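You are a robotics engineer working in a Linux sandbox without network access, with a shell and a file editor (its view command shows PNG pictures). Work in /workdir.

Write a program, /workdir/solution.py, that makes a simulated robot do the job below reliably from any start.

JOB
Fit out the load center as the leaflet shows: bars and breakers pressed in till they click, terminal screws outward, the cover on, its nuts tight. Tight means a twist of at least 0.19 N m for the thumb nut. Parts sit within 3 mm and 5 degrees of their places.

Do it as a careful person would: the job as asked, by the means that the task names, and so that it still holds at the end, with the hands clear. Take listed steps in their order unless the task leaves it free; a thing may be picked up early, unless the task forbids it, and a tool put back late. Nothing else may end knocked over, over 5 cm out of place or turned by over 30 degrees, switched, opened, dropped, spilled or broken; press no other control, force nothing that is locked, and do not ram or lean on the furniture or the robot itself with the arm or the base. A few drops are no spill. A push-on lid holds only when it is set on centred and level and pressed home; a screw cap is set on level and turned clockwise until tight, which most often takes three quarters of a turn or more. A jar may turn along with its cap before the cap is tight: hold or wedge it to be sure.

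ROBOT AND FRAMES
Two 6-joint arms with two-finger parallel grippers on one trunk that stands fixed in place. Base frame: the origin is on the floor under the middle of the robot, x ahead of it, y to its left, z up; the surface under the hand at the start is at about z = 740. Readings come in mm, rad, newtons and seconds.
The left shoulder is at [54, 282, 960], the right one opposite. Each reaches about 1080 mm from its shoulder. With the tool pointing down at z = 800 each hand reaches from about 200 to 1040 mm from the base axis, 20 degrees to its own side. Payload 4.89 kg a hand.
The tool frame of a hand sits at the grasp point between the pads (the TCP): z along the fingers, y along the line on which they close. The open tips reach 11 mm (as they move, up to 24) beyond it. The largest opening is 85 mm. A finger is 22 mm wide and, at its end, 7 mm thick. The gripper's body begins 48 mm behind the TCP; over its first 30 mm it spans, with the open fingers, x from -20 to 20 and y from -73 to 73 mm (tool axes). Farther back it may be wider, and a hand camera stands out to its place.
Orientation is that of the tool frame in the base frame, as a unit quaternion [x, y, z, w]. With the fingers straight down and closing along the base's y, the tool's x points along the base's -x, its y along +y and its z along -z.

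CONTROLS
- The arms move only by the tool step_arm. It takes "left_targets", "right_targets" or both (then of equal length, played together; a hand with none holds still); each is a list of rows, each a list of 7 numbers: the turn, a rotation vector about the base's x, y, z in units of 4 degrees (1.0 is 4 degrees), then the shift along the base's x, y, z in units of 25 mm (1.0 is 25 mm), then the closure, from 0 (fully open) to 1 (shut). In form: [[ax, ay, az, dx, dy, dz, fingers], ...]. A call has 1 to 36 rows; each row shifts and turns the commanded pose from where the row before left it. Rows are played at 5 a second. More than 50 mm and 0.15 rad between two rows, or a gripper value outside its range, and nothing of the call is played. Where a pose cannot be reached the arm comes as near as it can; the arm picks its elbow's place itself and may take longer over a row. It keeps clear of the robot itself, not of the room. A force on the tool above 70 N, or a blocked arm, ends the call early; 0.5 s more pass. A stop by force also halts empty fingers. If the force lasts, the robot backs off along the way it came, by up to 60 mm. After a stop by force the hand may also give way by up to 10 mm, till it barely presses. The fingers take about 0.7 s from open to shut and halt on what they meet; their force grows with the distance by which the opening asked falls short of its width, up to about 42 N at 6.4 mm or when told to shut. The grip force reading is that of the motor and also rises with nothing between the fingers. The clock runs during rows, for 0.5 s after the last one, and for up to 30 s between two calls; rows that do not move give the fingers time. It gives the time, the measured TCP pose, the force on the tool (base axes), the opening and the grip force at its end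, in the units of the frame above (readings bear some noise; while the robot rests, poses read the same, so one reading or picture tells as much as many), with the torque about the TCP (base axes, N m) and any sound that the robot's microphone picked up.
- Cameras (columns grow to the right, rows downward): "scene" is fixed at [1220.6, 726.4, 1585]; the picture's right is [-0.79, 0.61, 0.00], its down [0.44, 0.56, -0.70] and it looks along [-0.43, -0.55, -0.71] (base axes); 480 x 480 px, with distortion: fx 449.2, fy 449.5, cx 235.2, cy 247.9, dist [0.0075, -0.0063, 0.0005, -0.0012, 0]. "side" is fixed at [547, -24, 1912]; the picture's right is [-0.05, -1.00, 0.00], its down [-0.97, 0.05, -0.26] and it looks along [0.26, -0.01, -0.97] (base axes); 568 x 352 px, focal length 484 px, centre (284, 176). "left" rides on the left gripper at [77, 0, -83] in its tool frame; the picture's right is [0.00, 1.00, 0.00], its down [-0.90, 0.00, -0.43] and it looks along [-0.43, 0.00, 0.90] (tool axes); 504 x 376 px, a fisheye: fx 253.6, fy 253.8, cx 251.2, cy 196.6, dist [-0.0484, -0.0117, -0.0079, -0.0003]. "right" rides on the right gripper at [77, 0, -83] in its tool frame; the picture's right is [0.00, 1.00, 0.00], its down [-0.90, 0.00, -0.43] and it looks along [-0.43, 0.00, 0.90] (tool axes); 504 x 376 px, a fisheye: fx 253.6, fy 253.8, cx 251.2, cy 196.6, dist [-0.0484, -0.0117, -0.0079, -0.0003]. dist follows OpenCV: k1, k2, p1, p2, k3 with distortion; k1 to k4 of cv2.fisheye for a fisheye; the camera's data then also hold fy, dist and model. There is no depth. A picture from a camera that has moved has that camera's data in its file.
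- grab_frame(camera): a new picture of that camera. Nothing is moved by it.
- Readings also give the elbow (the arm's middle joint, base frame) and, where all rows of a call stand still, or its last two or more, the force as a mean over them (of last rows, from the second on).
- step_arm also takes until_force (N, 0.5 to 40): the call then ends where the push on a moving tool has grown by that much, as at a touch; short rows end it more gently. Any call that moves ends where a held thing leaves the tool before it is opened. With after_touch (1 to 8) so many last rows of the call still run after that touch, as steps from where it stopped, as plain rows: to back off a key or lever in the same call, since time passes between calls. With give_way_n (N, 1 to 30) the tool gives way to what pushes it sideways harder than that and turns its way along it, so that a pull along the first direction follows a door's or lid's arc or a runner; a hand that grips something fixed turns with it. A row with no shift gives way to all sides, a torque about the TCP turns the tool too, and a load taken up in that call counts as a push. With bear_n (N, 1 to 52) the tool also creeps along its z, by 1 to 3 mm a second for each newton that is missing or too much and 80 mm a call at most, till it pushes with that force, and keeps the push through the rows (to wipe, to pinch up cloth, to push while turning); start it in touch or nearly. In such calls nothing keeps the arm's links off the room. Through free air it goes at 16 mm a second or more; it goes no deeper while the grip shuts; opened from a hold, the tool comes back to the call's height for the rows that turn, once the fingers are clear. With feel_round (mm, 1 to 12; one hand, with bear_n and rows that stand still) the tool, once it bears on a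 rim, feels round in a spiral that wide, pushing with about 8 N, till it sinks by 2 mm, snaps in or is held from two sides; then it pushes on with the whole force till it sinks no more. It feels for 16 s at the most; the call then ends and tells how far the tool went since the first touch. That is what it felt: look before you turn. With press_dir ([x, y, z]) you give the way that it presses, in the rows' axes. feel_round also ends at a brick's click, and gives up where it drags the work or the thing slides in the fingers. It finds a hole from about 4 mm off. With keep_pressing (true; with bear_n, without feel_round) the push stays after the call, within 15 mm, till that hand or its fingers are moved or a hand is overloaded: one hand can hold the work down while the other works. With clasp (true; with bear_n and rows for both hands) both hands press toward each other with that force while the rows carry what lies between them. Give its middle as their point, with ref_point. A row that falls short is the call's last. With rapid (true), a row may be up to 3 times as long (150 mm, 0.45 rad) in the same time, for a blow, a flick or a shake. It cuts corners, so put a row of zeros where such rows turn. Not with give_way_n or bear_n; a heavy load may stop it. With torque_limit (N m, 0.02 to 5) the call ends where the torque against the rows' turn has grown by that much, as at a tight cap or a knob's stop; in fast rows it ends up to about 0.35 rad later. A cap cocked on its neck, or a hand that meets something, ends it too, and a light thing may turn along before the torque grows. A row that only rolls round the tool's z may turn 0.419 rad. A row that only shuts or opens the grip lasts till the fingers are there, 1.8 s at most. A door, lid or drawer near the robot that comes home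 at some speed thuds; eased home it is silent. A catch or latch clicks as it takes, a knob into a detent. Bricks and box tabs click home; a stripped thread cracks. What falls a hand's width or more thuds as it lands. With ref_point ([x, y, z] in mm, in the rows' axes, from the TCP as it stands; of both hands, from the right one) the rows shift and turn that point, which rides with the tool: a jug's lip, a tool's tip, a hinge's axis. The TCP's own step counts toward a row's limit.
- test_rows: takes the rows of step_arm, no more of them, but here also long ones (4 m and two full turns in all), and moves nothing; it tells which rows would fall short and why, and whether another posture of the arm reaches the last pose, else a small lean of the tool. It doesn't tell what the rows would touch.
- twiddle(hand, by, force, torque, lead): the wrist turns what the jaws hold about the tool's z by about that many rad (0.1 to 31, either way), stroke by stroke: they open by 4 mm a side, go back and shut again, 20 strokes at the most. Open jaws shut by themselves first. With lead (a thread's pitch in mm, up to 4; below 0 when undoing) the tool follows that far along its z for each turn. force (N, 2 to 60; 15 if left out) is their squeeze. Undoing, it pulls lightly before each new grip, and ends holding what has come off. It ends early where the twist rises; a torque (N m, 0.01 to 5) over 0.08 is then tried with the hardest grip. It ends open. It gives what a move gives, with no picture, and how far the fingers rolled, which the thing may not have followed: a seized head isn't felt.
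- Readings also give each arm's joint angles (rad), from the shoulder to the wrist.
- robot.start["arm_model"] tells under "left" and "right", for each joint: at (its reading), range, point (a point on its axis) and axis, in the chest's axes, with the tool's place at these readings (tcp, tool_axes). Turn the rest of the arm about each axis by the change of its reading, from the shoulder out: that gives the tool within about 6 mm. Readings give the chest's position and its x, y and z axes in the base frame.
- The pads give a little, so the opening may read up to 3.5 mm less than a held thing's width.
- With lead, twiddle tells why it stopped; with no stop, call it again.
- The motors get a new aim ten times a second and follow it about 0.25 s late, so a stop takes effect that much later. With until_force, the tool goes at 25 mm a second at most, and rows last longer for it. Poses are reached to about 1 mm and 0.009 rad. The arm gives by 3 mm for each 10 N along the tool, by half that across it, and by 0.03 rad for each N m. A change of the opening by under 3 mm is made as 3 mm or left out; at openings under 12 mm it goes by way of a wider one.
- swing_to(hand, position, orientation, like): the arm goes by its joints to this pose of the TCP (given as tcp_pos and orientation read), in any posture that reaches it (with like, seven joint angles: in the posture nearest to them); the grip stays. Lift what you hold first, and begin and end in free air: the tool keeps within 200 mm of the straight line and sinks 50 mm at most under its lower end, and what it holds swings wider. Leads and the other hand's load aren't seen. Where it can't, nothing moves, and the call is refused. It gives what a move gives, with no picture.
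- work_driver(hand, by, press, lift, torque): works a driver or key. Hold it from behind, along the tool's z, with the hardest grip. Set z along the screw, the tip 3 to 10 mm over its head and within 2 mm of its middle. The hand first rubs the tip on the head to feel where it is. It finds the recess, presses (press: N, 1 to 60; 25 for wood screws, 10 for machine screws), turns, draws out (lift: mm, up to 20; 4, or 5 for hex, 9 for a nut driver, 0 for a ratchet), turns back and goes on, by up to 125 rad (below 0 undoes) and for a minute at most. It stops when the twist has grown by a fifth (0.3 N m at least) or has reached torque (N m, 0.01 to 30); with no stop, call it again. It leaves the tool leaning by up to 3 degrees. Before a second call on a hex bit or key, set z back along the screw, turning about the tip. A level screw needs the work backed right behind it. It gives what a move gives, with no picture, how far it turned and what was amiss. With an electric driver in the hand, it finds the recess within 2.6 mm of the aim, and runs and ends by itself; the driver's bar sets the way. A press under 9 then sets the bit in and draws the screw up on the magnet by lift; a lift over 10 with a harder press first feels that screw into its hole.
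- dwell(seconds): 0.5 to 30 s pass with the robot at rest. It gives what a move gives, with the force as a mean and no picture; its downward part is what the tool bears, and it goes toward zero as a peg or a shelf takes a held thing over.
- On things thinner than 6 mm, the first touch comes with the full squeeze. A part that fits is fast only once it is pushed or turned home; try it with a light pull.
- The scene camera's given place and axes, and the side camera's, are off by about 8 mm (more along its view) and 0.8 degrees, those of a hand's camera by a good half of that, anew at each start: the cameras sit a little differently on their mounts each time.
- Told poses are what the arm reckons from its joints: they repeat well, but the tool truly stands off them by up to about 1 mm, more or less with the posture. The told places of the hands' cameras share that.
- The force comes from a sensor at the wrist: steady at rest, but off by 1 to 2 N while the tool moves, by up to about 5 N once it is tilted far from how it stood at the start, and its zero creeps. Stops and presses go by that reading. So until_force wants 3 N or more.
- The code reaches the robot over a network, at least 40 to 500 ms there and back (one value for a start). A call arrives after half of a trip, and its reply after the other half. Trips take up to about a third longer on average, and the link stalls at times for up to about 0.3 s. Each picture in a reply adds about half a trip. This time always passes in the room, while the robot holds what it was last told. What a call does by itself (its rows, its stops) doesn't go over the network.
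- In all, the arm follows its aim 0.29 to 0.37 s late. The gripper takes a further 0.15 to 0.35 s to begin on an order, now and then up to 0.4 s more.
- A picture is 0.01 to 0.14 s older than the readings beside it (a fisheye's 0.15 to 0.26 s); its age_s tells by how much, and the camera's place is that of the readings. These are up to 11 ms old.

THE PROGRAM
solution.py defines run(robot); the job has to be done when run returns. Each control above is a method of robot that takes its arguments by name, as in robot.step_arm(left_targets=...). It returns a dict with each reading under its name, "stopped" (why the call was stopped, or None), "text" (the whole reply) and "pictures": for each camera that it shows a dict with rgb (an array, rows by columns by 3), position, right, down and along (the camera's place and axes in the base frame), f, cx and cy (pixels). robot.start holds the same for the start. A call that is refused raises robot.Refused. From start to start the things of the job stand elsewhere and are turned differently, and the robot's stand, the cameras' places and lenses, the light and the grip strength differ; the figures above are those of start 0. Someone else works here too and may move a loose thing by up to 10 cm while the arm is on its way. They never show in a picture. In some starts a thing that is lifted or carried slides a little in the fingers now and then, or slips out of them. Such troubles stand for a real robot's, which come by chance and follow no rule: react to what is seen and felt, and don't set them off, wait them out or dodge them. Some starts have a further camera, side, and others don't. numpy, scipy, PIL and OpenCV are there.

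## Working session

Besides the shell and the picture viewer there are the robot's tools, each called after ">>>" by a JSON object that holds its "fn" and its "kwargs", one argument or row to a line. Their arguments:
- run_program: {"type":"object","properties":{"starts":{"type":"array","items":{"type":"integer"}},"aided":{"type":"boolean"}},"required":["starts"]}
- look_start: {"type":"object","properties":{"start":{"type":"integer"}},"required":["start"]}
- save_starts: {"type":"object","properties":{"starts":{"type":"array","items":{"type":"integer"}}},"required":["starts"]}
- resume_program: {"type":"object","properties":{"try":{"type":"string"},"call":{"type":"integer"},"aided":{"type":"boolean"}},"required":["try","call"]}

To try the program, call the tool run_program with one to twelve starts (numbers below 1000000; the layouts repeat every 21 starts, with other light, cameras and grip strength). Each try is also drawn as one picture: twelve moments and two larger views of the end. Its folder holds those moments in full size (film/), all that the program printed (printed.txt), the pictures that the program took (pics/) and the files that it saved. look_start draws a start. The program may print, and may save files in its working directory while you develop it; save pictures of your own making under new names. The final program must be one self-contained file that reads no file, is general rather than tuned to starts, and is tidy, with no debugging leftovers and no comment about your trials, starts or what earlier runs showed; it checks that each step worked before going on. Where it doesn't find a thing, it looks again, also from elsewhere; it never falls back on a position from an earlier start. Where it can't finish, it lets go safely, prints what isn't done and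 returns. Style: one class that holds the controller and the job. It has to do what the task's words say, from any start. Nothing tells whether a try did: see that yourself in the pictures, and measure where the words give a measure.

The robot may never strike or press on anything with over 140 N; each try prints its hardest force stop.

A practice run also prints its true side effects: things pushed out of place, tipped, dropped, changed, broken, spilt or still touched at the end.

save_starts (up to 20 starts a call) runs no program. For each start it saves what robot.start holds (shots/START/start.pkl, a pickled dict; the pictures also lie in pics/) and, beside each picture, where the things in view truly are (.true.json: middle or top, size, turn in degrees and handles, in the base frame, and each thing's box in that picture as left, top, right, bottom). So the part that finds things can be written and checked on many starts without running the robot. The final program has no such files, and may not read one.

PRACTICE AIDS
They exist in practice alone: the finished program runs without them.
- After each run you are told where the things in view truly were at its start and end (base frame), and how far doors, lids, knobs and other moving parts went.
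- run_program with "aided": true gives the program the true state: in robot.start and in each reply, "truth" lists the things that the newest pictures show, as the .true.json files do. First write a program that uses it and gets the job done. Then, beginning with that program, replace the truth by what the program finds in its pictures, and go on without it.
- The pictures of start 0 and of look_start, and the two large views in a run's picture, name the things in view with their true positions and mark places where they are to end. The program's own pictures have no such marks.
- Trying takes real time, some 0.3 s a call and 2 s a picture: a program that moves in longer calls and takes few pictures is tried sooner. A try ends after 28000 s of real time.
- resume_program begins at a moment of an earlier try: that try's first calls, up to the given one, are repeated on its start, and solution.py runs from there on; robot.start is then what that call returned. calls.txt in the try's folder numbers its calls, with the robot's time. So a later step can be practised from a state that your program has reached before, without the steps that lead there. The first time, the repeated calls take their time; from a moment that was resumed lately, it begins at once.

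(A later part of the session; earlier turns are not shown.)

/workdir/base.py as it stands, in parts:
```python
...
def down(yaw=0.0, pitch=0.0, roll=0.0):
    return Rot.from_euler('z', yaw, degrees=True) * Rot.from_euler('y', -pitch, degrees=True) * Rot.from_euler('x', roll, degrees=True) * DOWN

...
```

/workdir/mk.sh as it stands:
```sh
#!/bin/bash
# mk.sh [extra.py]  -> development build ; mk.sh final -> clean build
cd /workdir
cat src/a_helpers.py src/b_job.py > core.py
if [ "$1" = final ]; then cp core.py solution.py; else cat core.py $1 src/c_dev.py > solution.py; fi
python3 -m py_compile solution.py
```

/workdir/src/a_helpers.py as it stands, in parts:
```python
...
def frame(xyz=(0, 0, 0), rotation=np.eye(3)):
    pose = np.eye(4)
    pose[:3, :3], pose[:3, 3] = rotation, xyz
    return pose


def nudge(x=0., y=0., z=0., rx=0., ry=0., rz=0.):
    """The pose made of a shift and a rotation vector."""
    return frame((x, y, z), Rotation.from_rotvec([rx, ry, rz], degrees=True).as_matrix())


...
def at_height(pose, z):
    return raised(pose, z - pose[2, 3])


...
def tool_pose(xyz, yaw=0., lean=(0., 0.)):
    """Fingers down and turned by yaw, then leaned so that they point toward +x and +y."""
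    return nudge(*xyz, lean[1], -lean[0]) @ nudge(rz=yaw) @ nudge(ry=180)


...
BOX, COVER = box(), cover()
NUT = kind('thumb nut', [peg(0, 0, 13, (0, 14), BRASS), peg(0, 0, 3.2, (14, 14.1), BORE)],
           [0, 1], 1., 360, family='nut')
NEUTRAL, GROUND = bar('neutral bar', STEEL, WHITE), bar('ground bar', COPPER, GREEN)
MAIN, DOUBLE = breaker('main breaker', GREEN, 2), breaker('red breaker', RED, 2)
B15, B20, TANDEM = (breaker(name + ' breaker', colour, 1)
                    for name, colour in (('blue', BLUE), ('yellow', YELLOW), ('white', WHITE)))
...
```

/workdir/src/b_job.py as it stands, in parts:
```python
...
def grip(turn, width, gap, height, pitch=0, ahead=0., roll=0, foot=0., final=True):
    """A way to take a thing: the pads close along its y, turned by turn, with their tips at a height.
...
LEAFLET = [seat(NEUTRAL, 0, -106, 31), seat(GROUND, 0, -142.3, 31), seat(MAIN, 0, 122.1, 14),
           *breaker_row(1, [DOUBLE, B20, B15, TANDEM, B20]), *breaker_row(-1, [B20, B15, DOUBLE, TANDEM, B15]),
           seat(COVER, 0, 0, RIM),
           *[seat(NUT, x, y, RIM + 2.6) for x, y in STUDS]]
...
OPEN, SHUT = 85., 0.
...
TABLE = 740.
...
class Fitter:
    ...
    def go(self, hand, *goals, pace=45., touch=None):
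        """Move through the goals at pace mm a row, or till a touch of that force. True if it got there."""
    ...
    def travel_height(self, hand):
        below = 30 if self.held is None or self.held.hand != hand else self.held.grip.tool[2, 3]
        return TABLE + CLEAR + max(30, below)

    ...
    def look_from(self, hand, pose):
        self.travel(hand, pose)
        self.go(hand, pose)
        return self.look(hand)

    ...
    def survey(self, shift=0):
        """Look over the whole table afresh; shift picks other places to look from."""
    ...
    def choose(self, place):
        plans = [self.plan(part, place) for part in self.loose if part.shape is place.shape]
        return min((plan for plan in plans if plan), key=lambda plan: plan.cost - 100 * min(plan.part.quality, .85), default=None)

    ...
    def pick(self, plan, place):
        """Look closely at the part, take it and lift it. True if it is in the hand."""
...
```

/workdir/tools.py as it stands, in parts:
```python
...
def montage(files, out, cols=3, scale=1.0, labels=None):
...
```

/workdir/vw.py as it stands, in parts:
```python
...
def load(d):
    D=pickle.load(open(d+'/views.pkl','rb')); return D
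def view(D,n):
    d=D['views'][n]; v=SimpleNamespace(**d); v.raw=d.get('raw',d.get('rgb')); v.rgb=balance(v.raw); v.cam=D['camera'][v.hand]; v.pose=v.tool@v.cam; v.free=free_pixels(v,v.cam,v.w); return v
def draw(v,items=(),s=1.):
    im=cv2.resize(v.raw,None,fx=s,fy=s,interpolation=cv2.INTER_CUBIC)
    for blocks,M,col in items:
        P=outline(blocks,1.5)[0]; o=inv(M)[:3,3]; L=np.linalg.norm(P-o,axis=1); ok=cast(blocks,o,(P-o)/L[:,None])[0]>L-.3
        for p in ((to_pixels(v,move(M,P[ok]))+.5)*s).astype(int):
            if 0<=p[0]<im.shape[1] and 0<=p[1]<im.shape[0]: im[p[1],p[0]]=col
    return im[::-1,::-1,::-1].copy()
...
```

>>> {"fn": "run_program", "kwargs": {
  "starts": [2,3,4,5],
  "aided": true
}}

```text
start 2: the program ran to its end; ended at 643 s after 297 calls; force stops 0; side effects: none; picture: runs/012_start2/film.png
truly, at the start (base frame, mm): panel cover middle [746.0, 392.0, 759.0], turned -95.0 degrees; double breaker middle [973.0, -239.0, 773.0], turned -77.0 degrees; branch breaker middle [850.0, -300.0, 773.0], turned -102.0 degrees; branch breaker middle [626.0, -362.0, 773.0], turned -118.0 degrees; branch breaker middle [875.0, -434.0, 773.0], turned -72.0 degrees; branch breaker middle [640.0, -176.0, 773.0], turned -117.0 degrees; branch breaker middle [773.0, -423.0, 773.0], turned -71.0 degrees; branch breaker middle [747.0, -243.0, 773.0], turned -91.0 degrees; double breaker middle [974.0, -414.0, 773.0], turned -84.0 degrees; branch breaker middle [626.0, -267.0, 773.0], turned -79.0 degrees; branch breaker middle [729.0, -290.0, 773.0], turned -96.0 degrees; main breaker middle [956.0, -324.0, 773.0], turned -71.0 degrees; neutral bar middle [909.0, 244.0, 750.0], turned -7.0 degrees; ground bar middle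 [962.0, 295.0, 750.0], turned 21.0 degrees; thumb nut middle [1018.0, 144.0, 747.0], turned -100.0 degrees; thumb nut middle [1029.0, 195.0, 747.0], turned -108.0 degrees
truly, at the end (base frame, mm): panel cover middle [746.0, 392.0, 759.0], turned -95.0 degrees; double breaker middle [973.0, -239.0, 773.0], turned -77.0 degrees; branch breaker middle [850.0, -300.0, 773.0], turned -102.0 degrees; branch breaker middle [506.0, -411.0, 752.0], turned -62.0 degrees; branch breaker middle [875.0, -434.0, 773.0], turned -72.0 degrees; branch breaker middle [861.0, 13.0, 787.0], turned -90.0 degrees; branch breaker middle [773.0, -423.0, 773.0], turned -71.0 degrees; branch breaker middle [747.0, -243.0, 773.0], turned -91.0 degrees; double breaker middle [861.0, 52.0, 787.0], turned -90.0 degrees; branch breaker middle [626.0, -267.0, 773.0], turned -79.0 degrees; branch breaker middle [729.0, -290.0, 773.0], turned -96.0 degrees; main breaker middle [820.0, 122.0, 787.0], turned -90.0 degrees; neutral bar middle [820.0, -106.0, 781.0], turned -90.0 degrees; ground bar middle [820.0, -142.0, 781.0], turned -90.0 degrees; thumb nut middle [1018.0, 144.0, 747.0], turned -100.0 degrees; thumb nut middle [1029.0, 195.0, 747.0], turned -108.0 degrees
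Not fitted: blue breaker, white breaker, yellow breaker, yellow breaker, blue breaker, red breaker, white breaker, blue breaker, cover, thumb nut, thumb nut, thumb nut, thumb nut
left 13 pics 47 cpu 79 real 482

start 3: the program ran to its end; ended at 1059 s after 468 calls; force stops 0; side effects: none; picture: runs/012_start3/film.png
truly, at the start (base frame, mm): panel cover middle [772.0, 421.0, 759.0], turned -90.0 degrees; double breaker middle [1022.0, -218.0, 773.0], turned -54.0 degrees; branch breaker middle [845.0, -304.0, 773.0], turned -97.0 degrees; branch breaker middle [624.0, -261.0, 773.0], turned -75.0 degrees; branch breaker middle [866.0, -424.0, 773.0], turned -81.0 degrees; branch breaker middle [729.0, -217.0, 773.0], turned -86.0 degrees; branch breaker middle [698.0, -425.0, 773.0], turned -55.0 degrees; branch breaker middle [893.0, -223.0, 773.0], turned -110.0 degrees; double breaker middle [1021.0, -398.0, 773.0], turned -82.0 degrees; branch breaker middle [745.0, -317.0, 773.0], turned -79.0 degrees; branch breaker middle [843.0, -363.0, 773.0], turned -108.0 degrees; main breaker middle [1029.0, -316.0, 773.0], turned -90.0 degrees; neutral bar middle [949.0, 254.0, 750.0], turned -14.0 degrees; ground bar middle [975.0, 446.0, 750.0], turned 2.0 degrees; thumb nut middle [1011.0, 142.0, 747.0], turned -117.0 degrees; thumb nut middle [1012.0, 226.0, 747.0], turned -100.0 degrees
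truly, at the end (base frame, mm): panel cover middle [772.0, 421.0, 759.0], turned -90.0 degrees; double breaker middle [779.0, 0.0, 787.0], turned 90.0 degrees; branch breaker middle [861.0, 13.0, 787.0], turned -90.0 degrees; branch breaker middle [779.0, 39.0, 787.0], turned 90.0 degrees; branch breaker middle [861.0, -39.0, 787.0], turned -90.0 degrees; branch breaker middle [861.0, -66.0, 787.0], turned -90.0 degrees; branch breaker middle [861.0, -13.0, 787.0], turned -90.0 degrees; branch breaker middle [880.0, -215.0, 773.0], turned -99.0 degrees; double breaker middle [861.0, 52.0, 787.0], turned -90.0 degrees; branch breaker middle [745.0, -317.0, 773.0], turned -79.0 degrees; branch breaker middle [779.0, 65.0, 787.0], turned 90.0 degrees; main breaker middle [820.0, 122.0, 787.0], turned -90.0 degrees; neutral bar middle [820.0, -106.0, 781.0], turned -90.0 degrees; ground bar middle [820.0, -142.0, 781.0], turned -90.0 degrees; thumb nut middle [1011.0, 142.0, 747.0], turned -117.0 degrees; thumb nut middle [1012.0, 226.0, 747.0], turned -100.0 degrees
Not fitted: white breaker, blue breaker, cover, thumb nut, thumb nut, thumb nut, thumb nut
left 7 pics 65 cpu 101 real 750

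start 4: the program ran to its end; ended at 330 s after 147 calls; force stops 0; side effects: none; picture: runs/012_start4/film.png
truly, at the start (base frame, mm): panel cover middle [756.0, 425.0, 759.0], turned -109.0 degrees; double breaker middle [1004.0, -154.0, 773.0], turned -92.0 degrees; branch breaker middle [882.0, -300.0, 773.0], turned -102.0 degrees; branch breaker middle [639.0, -321.0, 773.0], turned -61.0 degrees; branch breaker middle [837.0, -398.0, 773.0], turned -95.0 degrees; branch breaker middle [618.0, -189.0, 773.0], turned -82.0 degrees; branch breaker middle [668.0, -400.0, 773.0], turned -124.0 degrees; branch breaker middle [774.0, -246.0, 773.0], turned -74.0 degrees; double breaker middle [949.0, -430.0, 773.0], turned -74.0 degrees; branch breaker middle [665.0, -260.0, 773.0], turned -95.0 degrees; branch breaker middle [845.0, -352.0, 773.0], turned -90.0 degrees; main breaker middle [1033.0, -304.0, 773.0], turned -57.0 degrees; neutral bar middle [953.0, 247.0, 750.0], turned 9.0 degrees; ground bar middle [970.0, 373.0, 750.0], turned -3.0 degrees; thumb nut middle [996.0, 147.0, 747.0], turned -112.0 degrees; thumb nut middle [1011.0, 270.0, 747.0], turned -105.0 degrees
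truly, at the end (base frame, mm): panel cover middle [756.0, 425.0, 759.0], turned -109.0 degrees; double breaker middle [1004.0, -154.0, 773.0], turned -92.0 degrees; branch breaker middle [882.0, -300.0, 773.0], turned -102.0 degrees; branch breaker middle [639.0, -321.0, 773.0], turned -61.0 degrees; branch breaker middle [837.0, -398.0, 773.0], turned -95.0 degrees; branch breaker middle [618.0, -189.0, 773.0], turned -82.0 degrees; branch breaker middle [668.0, -400.0, 773.0], turned -124.0 degrees; branch breaker middle [774.0, -246.0, 773.0], turned -74.0 degrees; double breaker middle [949.0, -430.0, 773.0], turned -74.0 degrees; branch breaker middle [665.0, -260.0, 773.0], turned -95.0 degrees; branch breaker middle [845.0, -352.0, 773.0], turned -90.0 degrees; main breaker middle [1033.0, -304.0, 773.0], turned -57.0 degrees; neutral bar middle [546.0, 11.0, 746.0], turned -167.0 degrees; ground bar middle [970.0, 373.0, 750.0], turned -3.0 degrees; thumb nut middle [996.0, 147.0, 747.0], turned -112.0 degrees; thumb nut middle [1011.0, 270.0, 747.0], turned -105.0 degrees
Not fitted: neutral bar, ground bar, main breaker, red breaker, yellow breaker, blue breaker, white breaker, yellow breaker, yellow breaker, blue breaker, red breaker, white breaker, blue breaker, cover, thumb nut, thumb nut, thumb nut, thumb nut
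left 18 pics 34 cpu 69 real 260

start 5: the program ran to its end; ended at 898 s after 491 calls; force stops 0; side effects: none; picture: runs/012_start5/film.png
truly, at the start (base frame, mm): panel cover middle [790.0, 420.0, 759.0], turned -84.0 degrees; double breaker middle [954.0, -242.0, 773.0], turned -99.0 degrees; branch breaker middle [845.0, -306.0, 773.0], turned -88.0 degrees; branch breaker middle [634.0, -242.0, 773.0], turned -100.0 degrees; branch breaker middle [838.0, -452.0, 773.0], turned -76.0 degrees; branch breaker middle [736.0, -212.0, 773.0], turned -84.0 degrees; branch breaker middle [645.0, -397.0, 773.0], turned -73.0 degrees; branch breaker middle [853.0, -253.0, 773.0], turned -104.0 degrees; double breaker middle [985.0, -419.0, 773.0], turned -90.0 degrees; branch breaker middle [751.0, -282.0, 773.0], turned -62.0 degrees; branch breaker middle [778.0, -368.0, 773.0], turned -100.0 degrees; main breaker middle [947.0, -340.0, 773.0], turned -81.0 degrees; neutral bar middle [961.0, 244.0, 750.0], turned -6.0 degrees; ground bar middle [953.0, 374.0, 750.0], turned -4.0 degrees; thumb nut middle [1024.0, 182.0, 747.0], turned -63.0 degrees; thumb nut middle [1015.0, 250.0, 747.0], turned -121.0 degrees
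truly, at the end (base frame, mm): panel cover middle [790.0, 420.0, 759.0], turned -84.0 degrees; double breaker middle [861.0, 52.0, 788.0], turned -89.0 degrees; branch breaker middle [845.0, -306.0, 773.0], turned -87.0 degrees; branch breaker middle [634.0, -242.0, 773.0], turned -100.0 degrees; branch breaker middle [853.0, -386.0, 752.0], turned 140.0 degrees; branch breaker middle [736.0, -212.0, 773.0], turned -84.0 degrees; branch breaker middle [861.0, -13.0, 787.0], turned -90.0 degrees; branch breaker middle [853.0, -253.0, 773.0], turned -104.0 degrees; double breaker middle [985.0, -419.0, 773.0], turned -90.0 degrees; branch breaker middle [751.0, -282.0, 773.0], turned -62.0 degrees; branch breaker middle [861.0, 13.0, 787.0], turned -90.0 degrees; main breaker middle [820.0, 122.0, 787.0], turned -90.0 degrees; neutral bar middle [820.0, -106.0, 781.0], turned -89.0 degrees; ground bar middle [820.0, -142.0, 781.0], turned -90.0 degrees; thumb nut middle [1024.0, 182.0, 747.0], turned -63.0 degrees; thumb nut middle [1015.0, 250.0, 747.0], turned -121.0 degrees
Not fitted: white breaker, yellow breaker, yellow breaker, blue breaker, red breaker, white breaker, blue breaker, cover, thumb nut, thumb nut, thumb nut, thumb nut
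left 12 pics 51 cpu 93 real 672
```

```bash
cd /workdir && for s in 2 3 4 5; do echo == $s; grep seen runs/012_start$s/log.txt | sed 's/true-assumed//; s/array//' | tr -s ' ' | cut -c1-130; tail -22 runs/012_start$s/log.txt | grep -v "^ *\. .*look" | cut -c1-210; done
```

```text
== 2
 seen neutral bar [ 1.3 -0.2 -0.8 -0. 0.5 -0.1] 0.81 [('', ([0.7, 0. , 1.2]), 'yaw', -0.1, 'tilt', 0)]
 seen neutral bar [-0.3 -0.1 -1. -0. -3.9 -0.1] 0.56 [('', ([0.2, 0.3, 0.7]), 'yaw', 0.4, 'tilt', 1)]
 seen ground bar [ 1.1 -0. -1. -0. 0.9 0.1] 0.89 [('', ([ 2.1, -0. , 0.7]), 'yaw', -0.5, 'tilt', 0)]
 seen ground bar [ 0.7 -0.1 -0.9 -0. 0.7 -0.1] 0.78 [('', ([ 0.8, -0.2, -0. ]), 'yaw', -0.1, 'tilt', 1)]
 seen main breaker [-0.1 0. 1.3 0.2 -0.2 0. ] 0.98 [('', ([-0.3, 0.4, -0.2]), 'yaw', 0.0, 'tilt', 0)]
 seen main breaker [-0.6 0.1 1.5 0. 0.9 -0. ] 0.84 [('', ([0.4, 0.3, 1. ]), 'yaw', -0.2, 'tilt', 0)]
 seen red breaker [-1.1 0.1 0.5 0.2 1.2 -0.1] 0.74 [('', ([-0.3, -0.2, -0.6]), 'yaw', 0.3, 'tilt', 0)]
 seen red breaker [ 0.4 0.1 0.6 -0. 0.1 -0.1] 0.90 [('', ([ 1.6, 0.3, -0.4]), 'yaw', -0.2, 'tilt', 0)]
 seen yellow breaker [-2.1 0. 0.9 0.1 0.5 -0.2] 0.87 [('', ([-0.2, -0.1, -0.2]), 'yaw', 0.5, 'tilt', 0)]
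fit t612 call 283 <blue breaker [ 41.  -13.1  14.    0. ] q=0.00>
 pick t612 call 283 <right <blue breaker [ 624.9 -362.2  739.9  -28.3] q=0.96> direct=True cost=2 open=56 [ 624.9 -362.2  807.8   61.7    0.     0. ]> <blue breaker [ 41.  -13.1  14.    0. ] q=0.00>
  . 284 step l n17 u [499.5 520.1 969.5  -0.5  -0.1   0. ] F [ 0.3 -0.6  0.1] op 55.9 
  . 285 step r n11 u [ 624.7 -363.6  861.9   61.8    0.1    0.2] F [-0.4 -0.5 -0.3] op 56.4 
  . 286 step r n1 u [ 624.7 -363.5  861.8   61.8    0.1    0.2] F [-0.4 -0.3 -0.1] op 56.4 
  update t622 call 287
  => update [<blue breaker [ 625.4 -362.   739.9  -28.1] q=0.98>]
  . 288 step r n3 u [ 624.7 -363.5  861.8   61.8    0.1    0.2] F [-0.3 -0.4 -0.2] op 56.4 
  . 289 step r n1 u [ 624.7 -363.5  861.8   61.8    0.1    0.2] F [-0.3 -0.4 -0.3] op 56.4 
  . 290 step r n1 u [ 624.7 -363.5  861.8   61.8    0.1    0.2] F [-0.5 -0.4 -0.3] op 56.4 
  . 291 step r n1 u [ 626.2 -361.9  861.5   62.1    0.1    0.3] F [-0.4 -0.3  0. ] op 56.4 
  . 292 step r n11 u6 [ 625.7 -362.   807.6   62.3    0.1    0.3] F [-0.3  0.   0.3] op 56.4 
  . 293 step r n1 u [ 625.7 -362.1  807.8   62.3    0.1    0.3] F [-0.1  0.   0.4] op 44.0 
  . 294 step r n3 u [ 626.1 -362.3  820.4   62.3    0.1    0.3] F [-0.4 -0.2 -1.7] op 44.0 
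 => pick True
 lower t636 call 294 <blue breaker [ 41.  -13.1  14.    0. ] q=0.00> [860.7 -13.5 753.9   0.1] 3.5 2.4 16
  . 295 step r n18 u [ 668.6 -298.3  900.6   67.2   -0.4    0. ] F [-0.3 -0.1 -0.5] op 6.5 stopped in row 6 (right hand): the held thing left the tool; the commanded pose is now the measured one
 => lower False
=> fit False
. 296 step l n3 u [499.9 520.1 969.5  -0.5  -0.1   0. ] F [ 0.2 -0.2 -0.3] op 55.9 
. 297 step r n12 u [ 500.  -520.5  970.     0.     0.1   -0.1] F [ 0.   0.1 -0.3] op 0.0 
== 3
 seen neutral bar [-0.7 0.1 -0.6 0. -0.1 0.4] 0.90 [('', ([-1.2, -0.3, 1.3]), 'yaw', -0.4, 'tilt', 0)]
 seen neutral bar [ 0.9 -0.3 -1.3 -0. 1.6 -0.2] 0.64 [('', ([0.7, 0.1, 1.2]), 'yaw', -0.3, 'tilt', 0)]
 seen ground bar [ 0.2 -0. -1.3 -0. 0.5 0.1] 0.86 [('', ([-0.2, -0.7, -0.2]), 'yaw', -0.1, 'tilt', 1)]
 seen ground bar [ 1.3 -0.1 -1.8 -0. 1.1 -0.1] 0.73 [('', ([0.8, 0. , 1.1]), 'yaw', -0.2, 'tilt', 1)]
 seen main breaker [-0.9 0.1 0.9 0. -0.1 0. ] 0.75 [('', ([-0.7, 0. , 0.1]), 'yaw', 0.0, 'tilt', 0)]
 seen main breaker [-0.3 0.2 0.5 0.1 0. 0. ] 0.89 [('', ([ 0.2, 0.1, -0.2]), 'yaw', -0.2, 'tilt', 0)]
 seen red breaker [-0.2 0.1 0.9 0.1 1.5 0.1] 0.74 [('', ([1. , 0.5, 0.2]), 'yaw', -0.2, 'tilt', 0)]
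 seen red breaker [-0.5 0.1 0.7 0.1 -0. -0.1] 0.90 [('', ([-0.1, -0.1, 0.3]), 'yaw', -0.0, 'tilt', 0)]
 seen yellow breaker [-1.4 -0. 1.9 0.1 1.7 -0. ] 0.81 [('', ([-0.4, -0.7, -0.1]), 'yaw', 0.2, 'tilt', 0)]
 seen yellow breaker [-1.2 0.2 0.3 0.1 0.3 -0.3] 0.87 [('', ([0.1, 0.5, 0.5]), 'yaw', 0.1, 'tilt', 0)]
 seen blue breaker [-0.5 0. 0.5 0. 0.1 -0.1] 0.94 [('', ([ 0.3, -0.3, -0.1]), 'yaw', -0.2, 'tilt', 0)]
 seen white breaker [-0.4 0.1 0.2 -0. 0. -0.1] 0.79 [('', ([0. , 0.1, 0.5]), 'yaw', 0.0, 'tilt', 0)]
 seen yellow breaker [-0.1 0.1 0.5 -0. 0.3 0.1] 0.72 [('', ([ 1.6, -0.5, 0.2]), 'yaw', -0.4, 'tilt', 1)]
 seen yellow breaker [-0.6 -0. 0.3 -0.1 0.5 -0.1] 0.75 [('', ([-0.4, 0.4, 0.7]), 'yaw', -0.4, 'tilt', 0)]
 seen blue breaker [-1.2 0. 0.6 0.1 0.5 -0. ] 0.63 [('', ([ 0.4, -0.2, -0.1]), 'yaw', 0.2, 'tilt', 0)]
 seen red breaker [-0.7 0.1 1.4 0.2 1.4 -0.1] 0.90 [('', ([ 0.5, -0.5, 0.8]), 'yaw', 0.2, 'tilt', 0)]
 seen red breaker [-0.6 0.2 0.2 -0. 0.3 -0. ] 0.66 [('', ([-0.4, -0.5, 0. ]), 'yaw', 0.2, 'tilt', 0)]
  . 456 step l n3 u [777.7  -0.8 861.4  89.7   0.2   0.2] F [ 0.9 -0.7 -0.6] op 56.4 
=> fit True
fit t1029 call 456 <white breaker [-41.  -39.3  14.  180. ] q=0.00>
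 pick t1029 call 456 <right <white breaker [ 893.1 -222.   740.6  -19.9] q=0.80> direct=True cost=5 open=56 [ 893.1 -222.   808.6   70.1    0.     0. ]> <white breaker [-41.  -39.3  14.  180. ] q=0.00>
  . 457 step l n16 u [499.2 519.9 969.   -0.5   0.1  -0.1] F [ 0.8 -0.5  0.5] op 56.4 
  . 458 step r n14 u [ 892.6 -222.6  861.6   70.    -0.2    0.1] F [ 1.2 -2.3 -1.5] op 56.8 
  . 459 step r n1 u [ 892.4 -223.   861.5   69.9   -0.1    0.1] F [ 1.5 -1.8 -1.5] op 56.8 
  update t1038 call 460
  => update [<white breaker [ 893.  -222.3  740.6  -20.2] q=0.91>]
  . 461 step r n3 u [ 892.4 -223.   861.5   69.9   -0.1    0.1] F [ 1.7 -2.  -1.1] op 56.8 
  . 462 step r n1 u [ 892.4 -223.   861.5   69.9   -0.1    0.1] F [ 1.2 -1.9 -1.3] op 56.8 
  . 463 step r n11 u6 [ 892.  -222.7  808.2   69.9   -0.2    0.1] F [ 1.5 -1.  -1.8] op 56.8 
  . 464 step r n1 u [ 891.9 -222.7  808.4   69.9    0.1    0.1] F [ 1.5 -1.3 -1.6] op 43.9 
  . 465 step r n3 u [ 891.8 -222.7  819.9   69.9   -0.1    0.1] F [ 1.6 -1.2 -2.9] op 43.9 
 => pick True
 lower t1051 call 465 <white breaker [-41.  -39.3  14.  180. ] q=0.00> [ 779.   -39.1  754.6 -179.9] 3.5 2.4 16
  . 466 step r n27 u [ 887.  -215.   899.7   62.3    0.1   -0.1] F [ 2.1 -1.2 -2.1] op 0.0 stopped in row 5 (right hand): the held thing left the tool; the commanded pose is now the measured one
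 => lower False
=> fit False
. 467 step l n3 u [499.1 520.  969.2  -0.3   0.    0. ] F [ 0.8 -0.6  0. ] op 56.4 
. 468 step r n18 u [ 499.5 -520.5  970.2    0.3    0.1    0.2] F [ 1.6 -0.8 -2. ] op 0.0 
== 4
 seen neutral bar [ 0.5 0.1 -2.7 0. 1.2 -0.2] 0.89 [('', ([-0.5, 0.1, 0.2]), 'yaw', 0.1, 'tilt', 0)]
   => update [<yellow breaker [ 618.3 -189.4  740.1    7.8] q=0.98> <neutral bar [540.2  10.9 740.1 100.8] q=0.95>]
 => pick False
 pick t297 call 134 <right <neutral bar [540.2  10.9 740.1 100.8] q=0.95> direct=True cost=1 open=28 [540.2  10.9 773.2 100.8  -0.    0. ]> <neutral bar [   0. -106.   31.    0.] q=0.00>
  . 135 step r n17 u [539.6  12.3 863.1 101.1  -0.1  -0.2] F [-0.2  0.1  0.4] op 27.6 
  . 136 step r n1 u [539.6  12.3 863.2 101.   -0.1  -0.2] F [ 0.  -0.1  0.5] op 27.6 
  update t307 call 137
  => update [<neutral bar [539.7  11.8 740.1 101. ] q=0.97>]
  . 138 step r n3 u [539.1  13.5 863.  101.4  -0.1  -0.2] F [-0.8 -0.1  0.3] op 27.6 
  . 139 step r n1 u [539.2  13.5 863.  101.4  -0.1  -0.2] F [-0.6  0.1  0.4] op 27.6 
  . 140 step r n1 u [539.2  13.4 863.  101.4  -0.1  -0.2] F [-0.4  0.2  0.4] op 27.6 
  . 141 step r n1 u [539.5  10.8 862.  101.    0.1   0.2] F [-0.8 -0.2 -1. ] op 27.6 
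  . 142 step r n18 u6 [539.9  11.6 773.2 101.    0.1   0.2] F [-0.7 -0.3 -0.2] op 27.6 
  . 143 step r n1 u [539.9  11.5 773.3 101.    0.1   0.2] F [-0.5 -0.3 -0.3] op 12.0 
  . 144 step r n3 u [539.7  11.4 785.3 101.    0.1   0.2] F [-1.  -0.6 -1.5] op 12.0 
 => pick True
 lower t322 call 144 <neutral bar [   0. -106.   31.    0.] q=0.00> [ 820.  -106.   771.1    0.1] 3.5 2.4 16
  . 145 step r n19 u [582.4  -7.3 864.9  85.7   0.    0.2] F [-1.4 -0.3 -0.7] op 0.0 stopped in row 6 (right hand): the held thing left the tool; the commanded pose is now the measured one
 => lower False
=> fit False
. 146 step l n3 u [499.8 519.7 969.9   0.1   0.2   0. ] F [-0.8 -0.4  0.7] op 27.9 
. 147 step r n19 u [ 500.4 -520.5  970.7    0.2    0.1    0.2] F [-1.1  0.3 -0.5] op 0.0 
== 5
 seen neutral bar [ 1.5 -0. -2.1 0. 0.6 -0.3] 0.81 [('', ([ 1. , -0.1, -0.3]), 'yaw', -0.4, 'tilt', 0)]
 seen neutral bar [ 0.7 -0. -1. -0. 0.7 0.1] 0.46 [('', ([ 0.5, -0.4, 0.5]), 'yaw', 0.5, 'tilt', 0)]
 seen ground bar [-0. 0.1 -0.5 0. 0.1 -0.1] 0.93 [('', ([ 1.2, -0.3, 0.4]), 'yaw', -0.2, 'tilt', 0)]
 seen ground bar [ 0.8 0.2 -1.3 0. 1.1 -0.1] 0.87 [('', ([0.6, 0.6, 0.7]), 'yaw', -0.2, 'tilt', 1)]
 seen main breaker [-0.7 0. 1.1 0. 0.1 -0. ] 0.74 [('', ([ 0.2, 0.1, -0.3]), 'yaw', -0.2, 'tilt', 0)]
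 seen main breaker [-0.8 -0. 3. -0. 0. 0. ] 0.94 [('', ([ 0.4, -0.6, 1.9]), 'yaw', 0.0, 'tilt', 0)]
 seen red breaker [-1. 0. 0.7 0.1 0.9 -0.1] 0.81 [('', ([ 0.2, -0.4, -0.5]), 'yaw', 0.2, 'tilt', 0)]
 seen red breaker [-0.9 -0. 5.3 0.1 -0.1 -0.2] 0.90 [('', ([-0.2, -0.6, 4.1]), 'yaw', -0.1, 'tilt', 0)]
 seen yellow breaker [-0.9 -0. 2.6 0.2 1.5 -0.1] 0.82 [('', ([ 0.7, 0.4, -0.3]), 'yaw', 0.4, 'tilt', 0)]
 seen yellow breaker [-0. 0.2 2.2 -0.3 -0.5 -0. ] 0.87 [('', ([ 1.1, -0.2, 0.5]), 'yaw', 0.1, 'tilt', 0)]
 seen blue breaker [-1.4 -0. 1.4 0. 0.6 0.1] 0.86 [('', ([ 0.3, -0.3, -0.3]), 'yaw', -0.2, 'tilt', 0)]
  . 479 step r n1 u [860.9 -13.5 821.6 -90.    0.2  -0.2] F [0.9 0.4 0.4] op 56.4 
  . 480 step r n3 u [860.9 -13.3 861.6 -90.    0.2  -0.2] F [0.3 0.7 0.4] op 56.0 
=> fit True
fit t873 call 480 <white breaker [ 41.  -39.3  14.    0. ] q=0.00>
 pick t873 call 480 <right <white breaker [ 837.5 -452.6  740.3   14.6] q=0.86> direct=True cost=4 open=56 [ 837.5 -452.6  808.3  -75.4    0.    -0. ]> <white breaker [ 41.  -39.3  14.    0. ] q=0.00>
  . 481 step r n12 u [ 837.3 -452.8  861.6  -75.5    0.1    0.2] F [0.2 0.2 0.4] op 56.0 
  . 482 step r n1 u [ 837.3 -452.7  861.5  -75.5    0.2    0. ] F [0.4 0.4 0.1] op 56.0 
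  update t878 call 483
  => update [<white breaker [ 837.7 -452.5  740.3   14.6] q=0.98>]
  . 484 step r n3 u [ 837.3 -452.7  861.6  -75.5    0.2    0. ] F [0.  0.5 0.1] op 56.0 
  . 485 step r n1 u [ 837.3 -452.7  861.6  -75.5    0.2    0. ] F [0.  0.7 0.7] op 56.0 
  . 486 step r n11 u6 [ 837.  -452.6  808.2  -75.5    0.2    0. ] F [0.3 0.4 0.2] op 56.0 
  . 487 step r n1 u [ 836.9 -452.5  808.2  -75.5    0.3    0. ] F [-0.3  0.4  0.3] op 44.0 
  . 488 step r n3 u [ 838.  -452.6  822.2  -75.5   -0.1    0.1] F [-0.7 -0.1  2.6] op 8.0 stopped in row 3 (right hand): the held thing left the tool; the commanded pose is now the measured one
 => pick True
 lower t890 call 488 <white breaker [ 41.  -39.3  14.    0. ] q=0.00> [861.1 -39.6 754.3  -0. ] 3.5 2.4 16
  . 489 step r n17 u [ 847.5 -277.7  899.   -81.9   -0.1   -0.2] F [0.3 0.4 0.6] op 0.0 stopped in row 9 (right hand): the held thing left the tool; the commanded pose is now the measured one
 => lower False
=> fit False
. 490 step l n3 u [499.7 519.7 970.7   0.1   0.   -0.1] F [-0.5 -1.5 -0.3] op 56.0 
. 491 step r n16 u [ 500.3 -519.6  969.8   -0.1    0.2    0.1] F [0.5 1.  0.1] op 0.0 
```

```bash
cd /workdir
cat > tmp/e_drop.py <<'E'

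import pickle as _p
def DEV_RUN(f):
    D=_p.load(open('/workdir/runs/012_start4/views.pkl','rb'))
    f.camera=D['camera']; f.box={h:SimpleNamespace(shape=BOX,pose=p) for h,p in D['box'].items()}
    f.jaws={'left':OPEN,'right':OPEN}
    f.survey()
    for shape,dx,dy in ((GROUND,-60,-60),(NUT,0,-30),(MAIN,-30,30),(TANDEM,-30,50),(B20,10,60),(DOUBLE,-50,10),(B15,20,40),(NUT,-150,100)):
        place=[p for p in LEAFLET if p.shape is shape][0]
        for _ in range(2):
            plan=f.choose(place)
            if plan and f.pick(plan,place):
                h=f.held.hand; up=at_height(f.aim[h],f.travel_height(h)); f.go(h,up)
                f.go(h,frame((dx/2,dy/2,0))@up@nudge(rx=8)); f.jaws[h]=f.held.grip.opening; f.held=None
                f.go(h,frame((dx,dy,0))@up@nudge(rx=8),pace=12)
                break
    f.survey()
    for h,x,y in (('right',560,0),('left',900,300),('right',760,-260),('right',950,-280)):
        for ang in (0,120,240):
            p=tool_pose((x+60*np.cos(np.radians(ang))-(x>850)*40,y+60*np.sin(np.radians(ang)),TABLE+160),0,((x>850)*12,0))
            f.look_from(h,p)
E
./mk.sh tmp/e_drop.py; ls runs/012_start4; sed -n 143,146p runs/012_start4/calls.txt | cut -c1-150
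```

```text
calls.txt
film
film.png
log.txt
pics
printed.txt
solution.py
views.pkl
143 320.1 s step_arm
144 321.6 s step_arm
145 323.4 s step_arm
146 324.9 s step_arm
```

>>> {"fn": "resume_program", "kwargs": {
  "try": "012_start4",
  "call": 145,
  "aided": true
}}

```text
start 4: the program ran to its end; ended at 830 s after 216 calls; force stops 0; side effects: none; picture: runs/013_start4/film.png
truly, at the start (base frame, mm): panel cover middle [756.0, 425.0, 759.0], turned -109.0 degrees; double breaker middle [1004.0, -154.0, 773.0], turned -92.0 degrees; branch breaker middle [882.0, -300.0, 773.0], turned -102.0 degrees; branch breaker middle [639.0, -321.0, 773.0], turned -61.0 degrees; branch breaker middle [837.0, -398.0, 773.0], turned -95.0 degrees; branch breaker middle [618.0, -189.0, 773.0], turned -82.0 degrees; branch breaker middle [668.0, -400.0, 773.0], turned -124.0 degrees; branch breaker middle [774.0, -246.0, 773.0], turned -74.0 degrees; double breaker middle [949.0, -430.0, 773.0], turned -74.0 degrees; branch breaker middle [665.0, -260.0, 773.0], turned -95.0 degrees; branch breaker middle [845.0, -352.0, 773.0], turned -90.0 degrees; main breaker middle [1033.0, -304.0, 773.0], turned -57.0 degrees; neutral bar middle [953.0, 247.0, 750.0], turned 9.0 degrees; ground bar middle [970.0, 373.0, 750.0], turned -3.0 degrees; thumb nut middle [996.0, 147.0, 747.0], turned -112.0 degrees; thumb nut middle [1011.0, 270.0, 747.0], turned -105.0 degrees
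truly, at the end (base frame, mm): 
left 18 pics 46 cpu 147 real 445
```

```bash
cd /workdir && cat > tmp/v4.py <<'E'
import sys; sys.path.insert(0,'/workdir')
from vw import *
D=load('runs/013_start4'); print(len(D['views']))
seen={}
for d in D['views'][22:]:
    for t in d['truth'] or []: seen[(t['name'],tuple(np.round(t['centre'])))]=t
for t in seen.values(): print(t['name'],t['centre'],t['yaw'],t['tilt'])
print(t)
montage([draw(view(D,n)) for n in (34,37,38,40,41,43)],'tmp/m1.png',3)
E
python3 tmp/v4.py
```

```text
46
panel cover [756.0, 425.0, 759.0] -109.0 0
double breaker [1004.0, -154.0, 773.0] -92.0 0
branch breaker [882.0, -300.0, 773.0] -102.0 0
branch breaker [639.0, -321.0, 773.0] -61.0 0
branch breaker [837.0, -398.0, 773.0] -95.0 0
branch breaker [618.0, -189.0, 773.0] -82.0 0
branch breaker [668.0, -400.0, 773.0] -124.0 0
branch breaker [774.0, -246.0, 773.0] -74.0 0
double breaker [949.0, -430.0, 773.0] -74.0 0
branch breaker [665.0, -260.0, 773.0] -95.0 0
branch breaker [845.0, -352.0, 773.0] -90.0 0
main breaker [1033.0, -304.0, 773.0] -57.0 0
neutral bar [546.0, 11.0, 746.0] -167.0 90
ground bar [986.0, 331.0, 746.0] 178.0 90
thumb nut [996.0, 147.0, 747.0] -112.0 0
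thumb nut [1011.0, 252.0, 840.0] -107.0 7
{'name': 'thumb nut', 'centre': [1011.0, 252.0, 840.0], 'size': [26.0, 26.0, 14.0], 'yaw': -107.0, 'tilt': 7, 'foot_top_z': [831.0, 849.0]}
```

```bash
cd /workdir && grep -v 'look [0-9]' runs/013_start4/log.txt | awk '/pick t/{f=1} f' | cut -c1-200 | head -60
```

```text
pick t432 call 38 <left <ground bar [970.9 373.9 740.7  86.3] q=0.97> direct=False cost=113 open=28 [969.1 374.  774.2  86.3   5.   -0.3]> <ground bar [   0.  -142.3   31.     0. ] q=0.00>
 . 39 step r n16 u [ 500.4 -520.3  970.5    0.2    0.2    0.1] F [-0.6  0.2 -0.9] op 85.2 
 . 40 step l n15 u [969.2 374.1 862.1  86.4   4.9  -0.1] F [-0.2 -1.3  1.2] op 28.5 
 . 41 step l n1 u [969.1 374.2 862.2  86.4   5.   -0.2] F [-0.1 -0.4  0.9] op 28.5 
 update t447 call 42
 => update [<ground bar [970.  373.5 740.7  86.9] q=0.97> <thumb nut [1010.8  271.   740.7   -0. ] q=0.90> <thumb nut [1079.5  389.3  740.7   -0. ] q=0.89> <thumb nut [1013.9  327.5  740.7   -0. ] q=0
 . 43 step l n3 u [968.8 373.1 862.5  86.9   5.   -0.1] F [-0.5 -0.3  0.3] op 28.5 
 . 44 step l n1 u [968.8 373.2 862.4  86.9   5.   -0.1] F [-0.4 -0.6  0.1] op 28.5 
 . 45 step l n18 u6 [968.2 373.5 773.5  86.9   4.9  -0.1] F [ 0.1 -0.6  0.2] op 28.5 
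 . 46 step l n1 u [968.2 373.5 773.6  86.9   5.   -0.1] F [ 0.2 -0.9  0.5] op 12.0 
 . 47 step l n3 u [968.1 373.7 785.5  86.9   4.9  -0.1] F [ 0.1 -0.8 -0.3] op 12.0 
=> pick True
. 48 step l n2 u [968.6 373.8 864.4  86.9   4.9  -0.2] F [ 0.1 -0.7 -0.5] op 12.0 
. 49 step l n2 u [938.3 344.  864.4  86.9  12.9  -0.6] F [-0.1 -0.5  0.6] op 12.0 
. 50 step l n4 u [908.8 314.2 865.   86.9  13.1  -0.6] F [ 0.3 -0.5  0.8] op 27.9  heard: thud
pick t464 call 50 <right <thumb nut [ 888.7 -322.6  740.1   -0. ] q=0.76> direct=True cost=1 open=42 [ 888.7 -322.6  766.1   40.     0.     0. ]> <thumb nut [-97.  152.   63.7   0. ] q=0.00>
 . 51 step l n15 u [500.4 520.  969.4  -0.2  -0.1  -0.2] F [-0.5 -1.4  0. ] op 27.9 
 . 52 step r n12 u [ 889.5 -323.5  862.3   40.    -0.4    0.1] F [-0.7 -0.4 -0.1] op 41.7 
 . 53 step r n1 u [ 889.4 -323.4  862.3   39.9   -0.1    0.1] F [-0.7  0.   0.1] op 41.7 
 update t476 call 54
 => update [<red breaker [ 949.8 -429.6  740.1   16.2] q=0.97> <white breaker [ 837.4 -397.5  740.1   -5.4] q=0.78> <yellow breaker [ 881.8 -299.9  740.1  -11.2] q=0.86>]
 look_round t476 call 54 right [ 888.7 -322.6  740.1]
  . 55 step r n8 u [ 889.3 -323.4  960.    -0.     0.     0.1] F [-0.5  0.  -1.4] op 84.9 
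  . 56 step r n1 u [ 889.3 -323.5  959.9   -0.     0.1    0.1] F [-0.7 -0.5 -1.1] op 84.9 
  update t482 call 57
  => update [<yellow breaker [ 881.8 -300.   740.1  -11.6] q=0.94> <white breaker [ 773.7 -245.8  740.1   15.7] q=0.98> <red breaker [ 949.5 -429.9  740.1   16.4] q=0.93> <yellow breaker [ 845.1 -352.
=> pick False
pick t482 call 57 <left <thumb nut [1010.8  271.   740.7   -0. ] q=0.90> direct=False cost=116 open=42 [1006.5  271.   768.7   -0.    15.    -0. ]> <thumb nut [-97.  152.   63.7   0. ] q=0.00>
 . 58 step r n12 u [ 500.3 -520.3  969.7   -0.     0.2    0.1] F [ 0.  -0.5 -0.5] op 84.9 
 . 59 step l n15 u [1007.2  270.4  861.8    0.1   14.8   -0.1] F [-0.4 -0.5  0.5] op 42.0 
 . 60 step l n1 u [1007.4  270.7  861.8    0.1   14.8   -0.2] F [-0.2 -0.7  0.6] op 42.0 
 update t497 call 61
 => update [<thumb nut [995.9 148.6 740.7  -0. ] q=0.92> <thumb nut [1010.8  270.4  740.7   -0. ] q=0.87> <thumb nut [1021.3  326.6  740.7   -0. ] q=0.86>]
 . 62 step l n3 u [1007.4  270.7  861.8    0.1   14.8   -0.2] F [-0.2 -0.5  0.4] op 42.0 
 . 63 step l n1 u [1007.4  270.7  861.8    0.1   14.8   -0.2] F [-0.6 -0.6  0.3] op 42.0 
 . 64 step l n19 u6 [1007.4  270.5  769.4    0.1   14.8   -0.2] F [ 0.2 -0.5  1.4] op 42.0 
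 . 65 step l n1 u [1007.3  270.5  769.3    0.1   14.8   -0.2] F [-0.2 -0.6  1.8] op 25.2 
 . 66 step l n3 u [1007.3  270.9  780.7    0.1   14.8   -0.2] F [ 0.  -1.3 -0.1] op 25.2 
=> pick True
. 67 step l n2 u [1007.4  270.2  861.9    0.1   14.8   -0.2] F [-0.4  0.4  0.1] op 25.2 
. 68 step l n2 u [1007.1  255.7  862.4   -0.8   14.8   -8. ] F [-0.3 -0.1  0.8] op 25.2 
. 69 step l n2 u [1007.   240.7  862.2   -0.8   14.8   -8. ] F [-0.3 -0.6  0.8] op 42.0  heard: thud
pick t515 call 69 <right <main breaker [1033.7 -303.9  740.1   33.3] q=0.98> direct=False cost=123 open=65 [1031.  -305.6  793.8   33.3   16.7   11. ]> <main breaker [  0.  122.1  14.    0. ] q=0.00>
 . 70 step l n16 u [500.3 519.9 969.3  -0.3  -0.3  -0.1] F [-0.6 -0.8  0.4] op 42.0 
 . 71 step r n15 u [1030.9 -305.6  862.    33.3   16.5   11.2] F [-1.6 -0.6 -1.1] op 66.0 
 . 72 step r n1 u [1031.1 -305.9  862.7   33.3   16.6   11.1] F [-1.8 -1.  -1.2] op 66.0 
 update t525 call 73
 => update [<main breaker [1033.7 -303.7  740.1   33.1] q=0.94>]
 . 74 step r n3 u [1031.1 -305.9  862.7   33.3   16.6   11.1] F [-1.8 -0.9 -1.2] op 66.0 
 . 75 step r n1 u [1031.1 -305.9  862.7   33.3   16.6   11.1] F [-1.8 -0.7 -1.4] op 66.0 
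 . 76 step r n14 u6 [1031.1 -306.1  794.1   33.3   16.6   11.1] F [-1.3 -0.1 -0.5] op 66.0 
 . 77 step r n1 u [1031.  -306.1  794.    33.3   16.6   11.2] F [-1.9 -0.5 -0.8] op 51.3 
 . 78 step r n3 u [1030.8 -306.1  805.8   33.3   16.6   11.2] F [-1.7 -0.5 -2.9] op 51.3 
=> pick True
. 79 step r n2 u [1030.6 -305.6  885.1   33.3   16.5   11.2] F [-1.4 -0.9 -3.3] op 51.3 
. 80 step r n2 u [1015.7 -291.2  885.6   31.7   21.1    4.2] F [-1.2 -0.8 -3.1] op 51.3 
. 81 step r n2 u [1001.  -276.1  886.4   31.7   21.1    4.2] F [-1.5 -0.4 -1.4] op 65.7  heard: thud
pick t542 call 81 <right <white breaker [ 773.7 -245.8  740.1   15.7] q=0.98> direct=True cost=4 open=56 [ 773.7 -245.8  808.   -74.3    0.    -0. ]> <white breaker [ 41.  -39.3  14.    0. ] q=0.00>
 . 82 step r n18 u [ 773.7 -245.6  861.6  -74.2    0.2    0. ] F [-0.6 -0.1 -0.7] op 56.7 
 . 83 step r n1 u [ 773.8 -245.6  861.5  -74.2    0.     0. ] F [-0.6 -0.1 -0.8] op 56.7 
```

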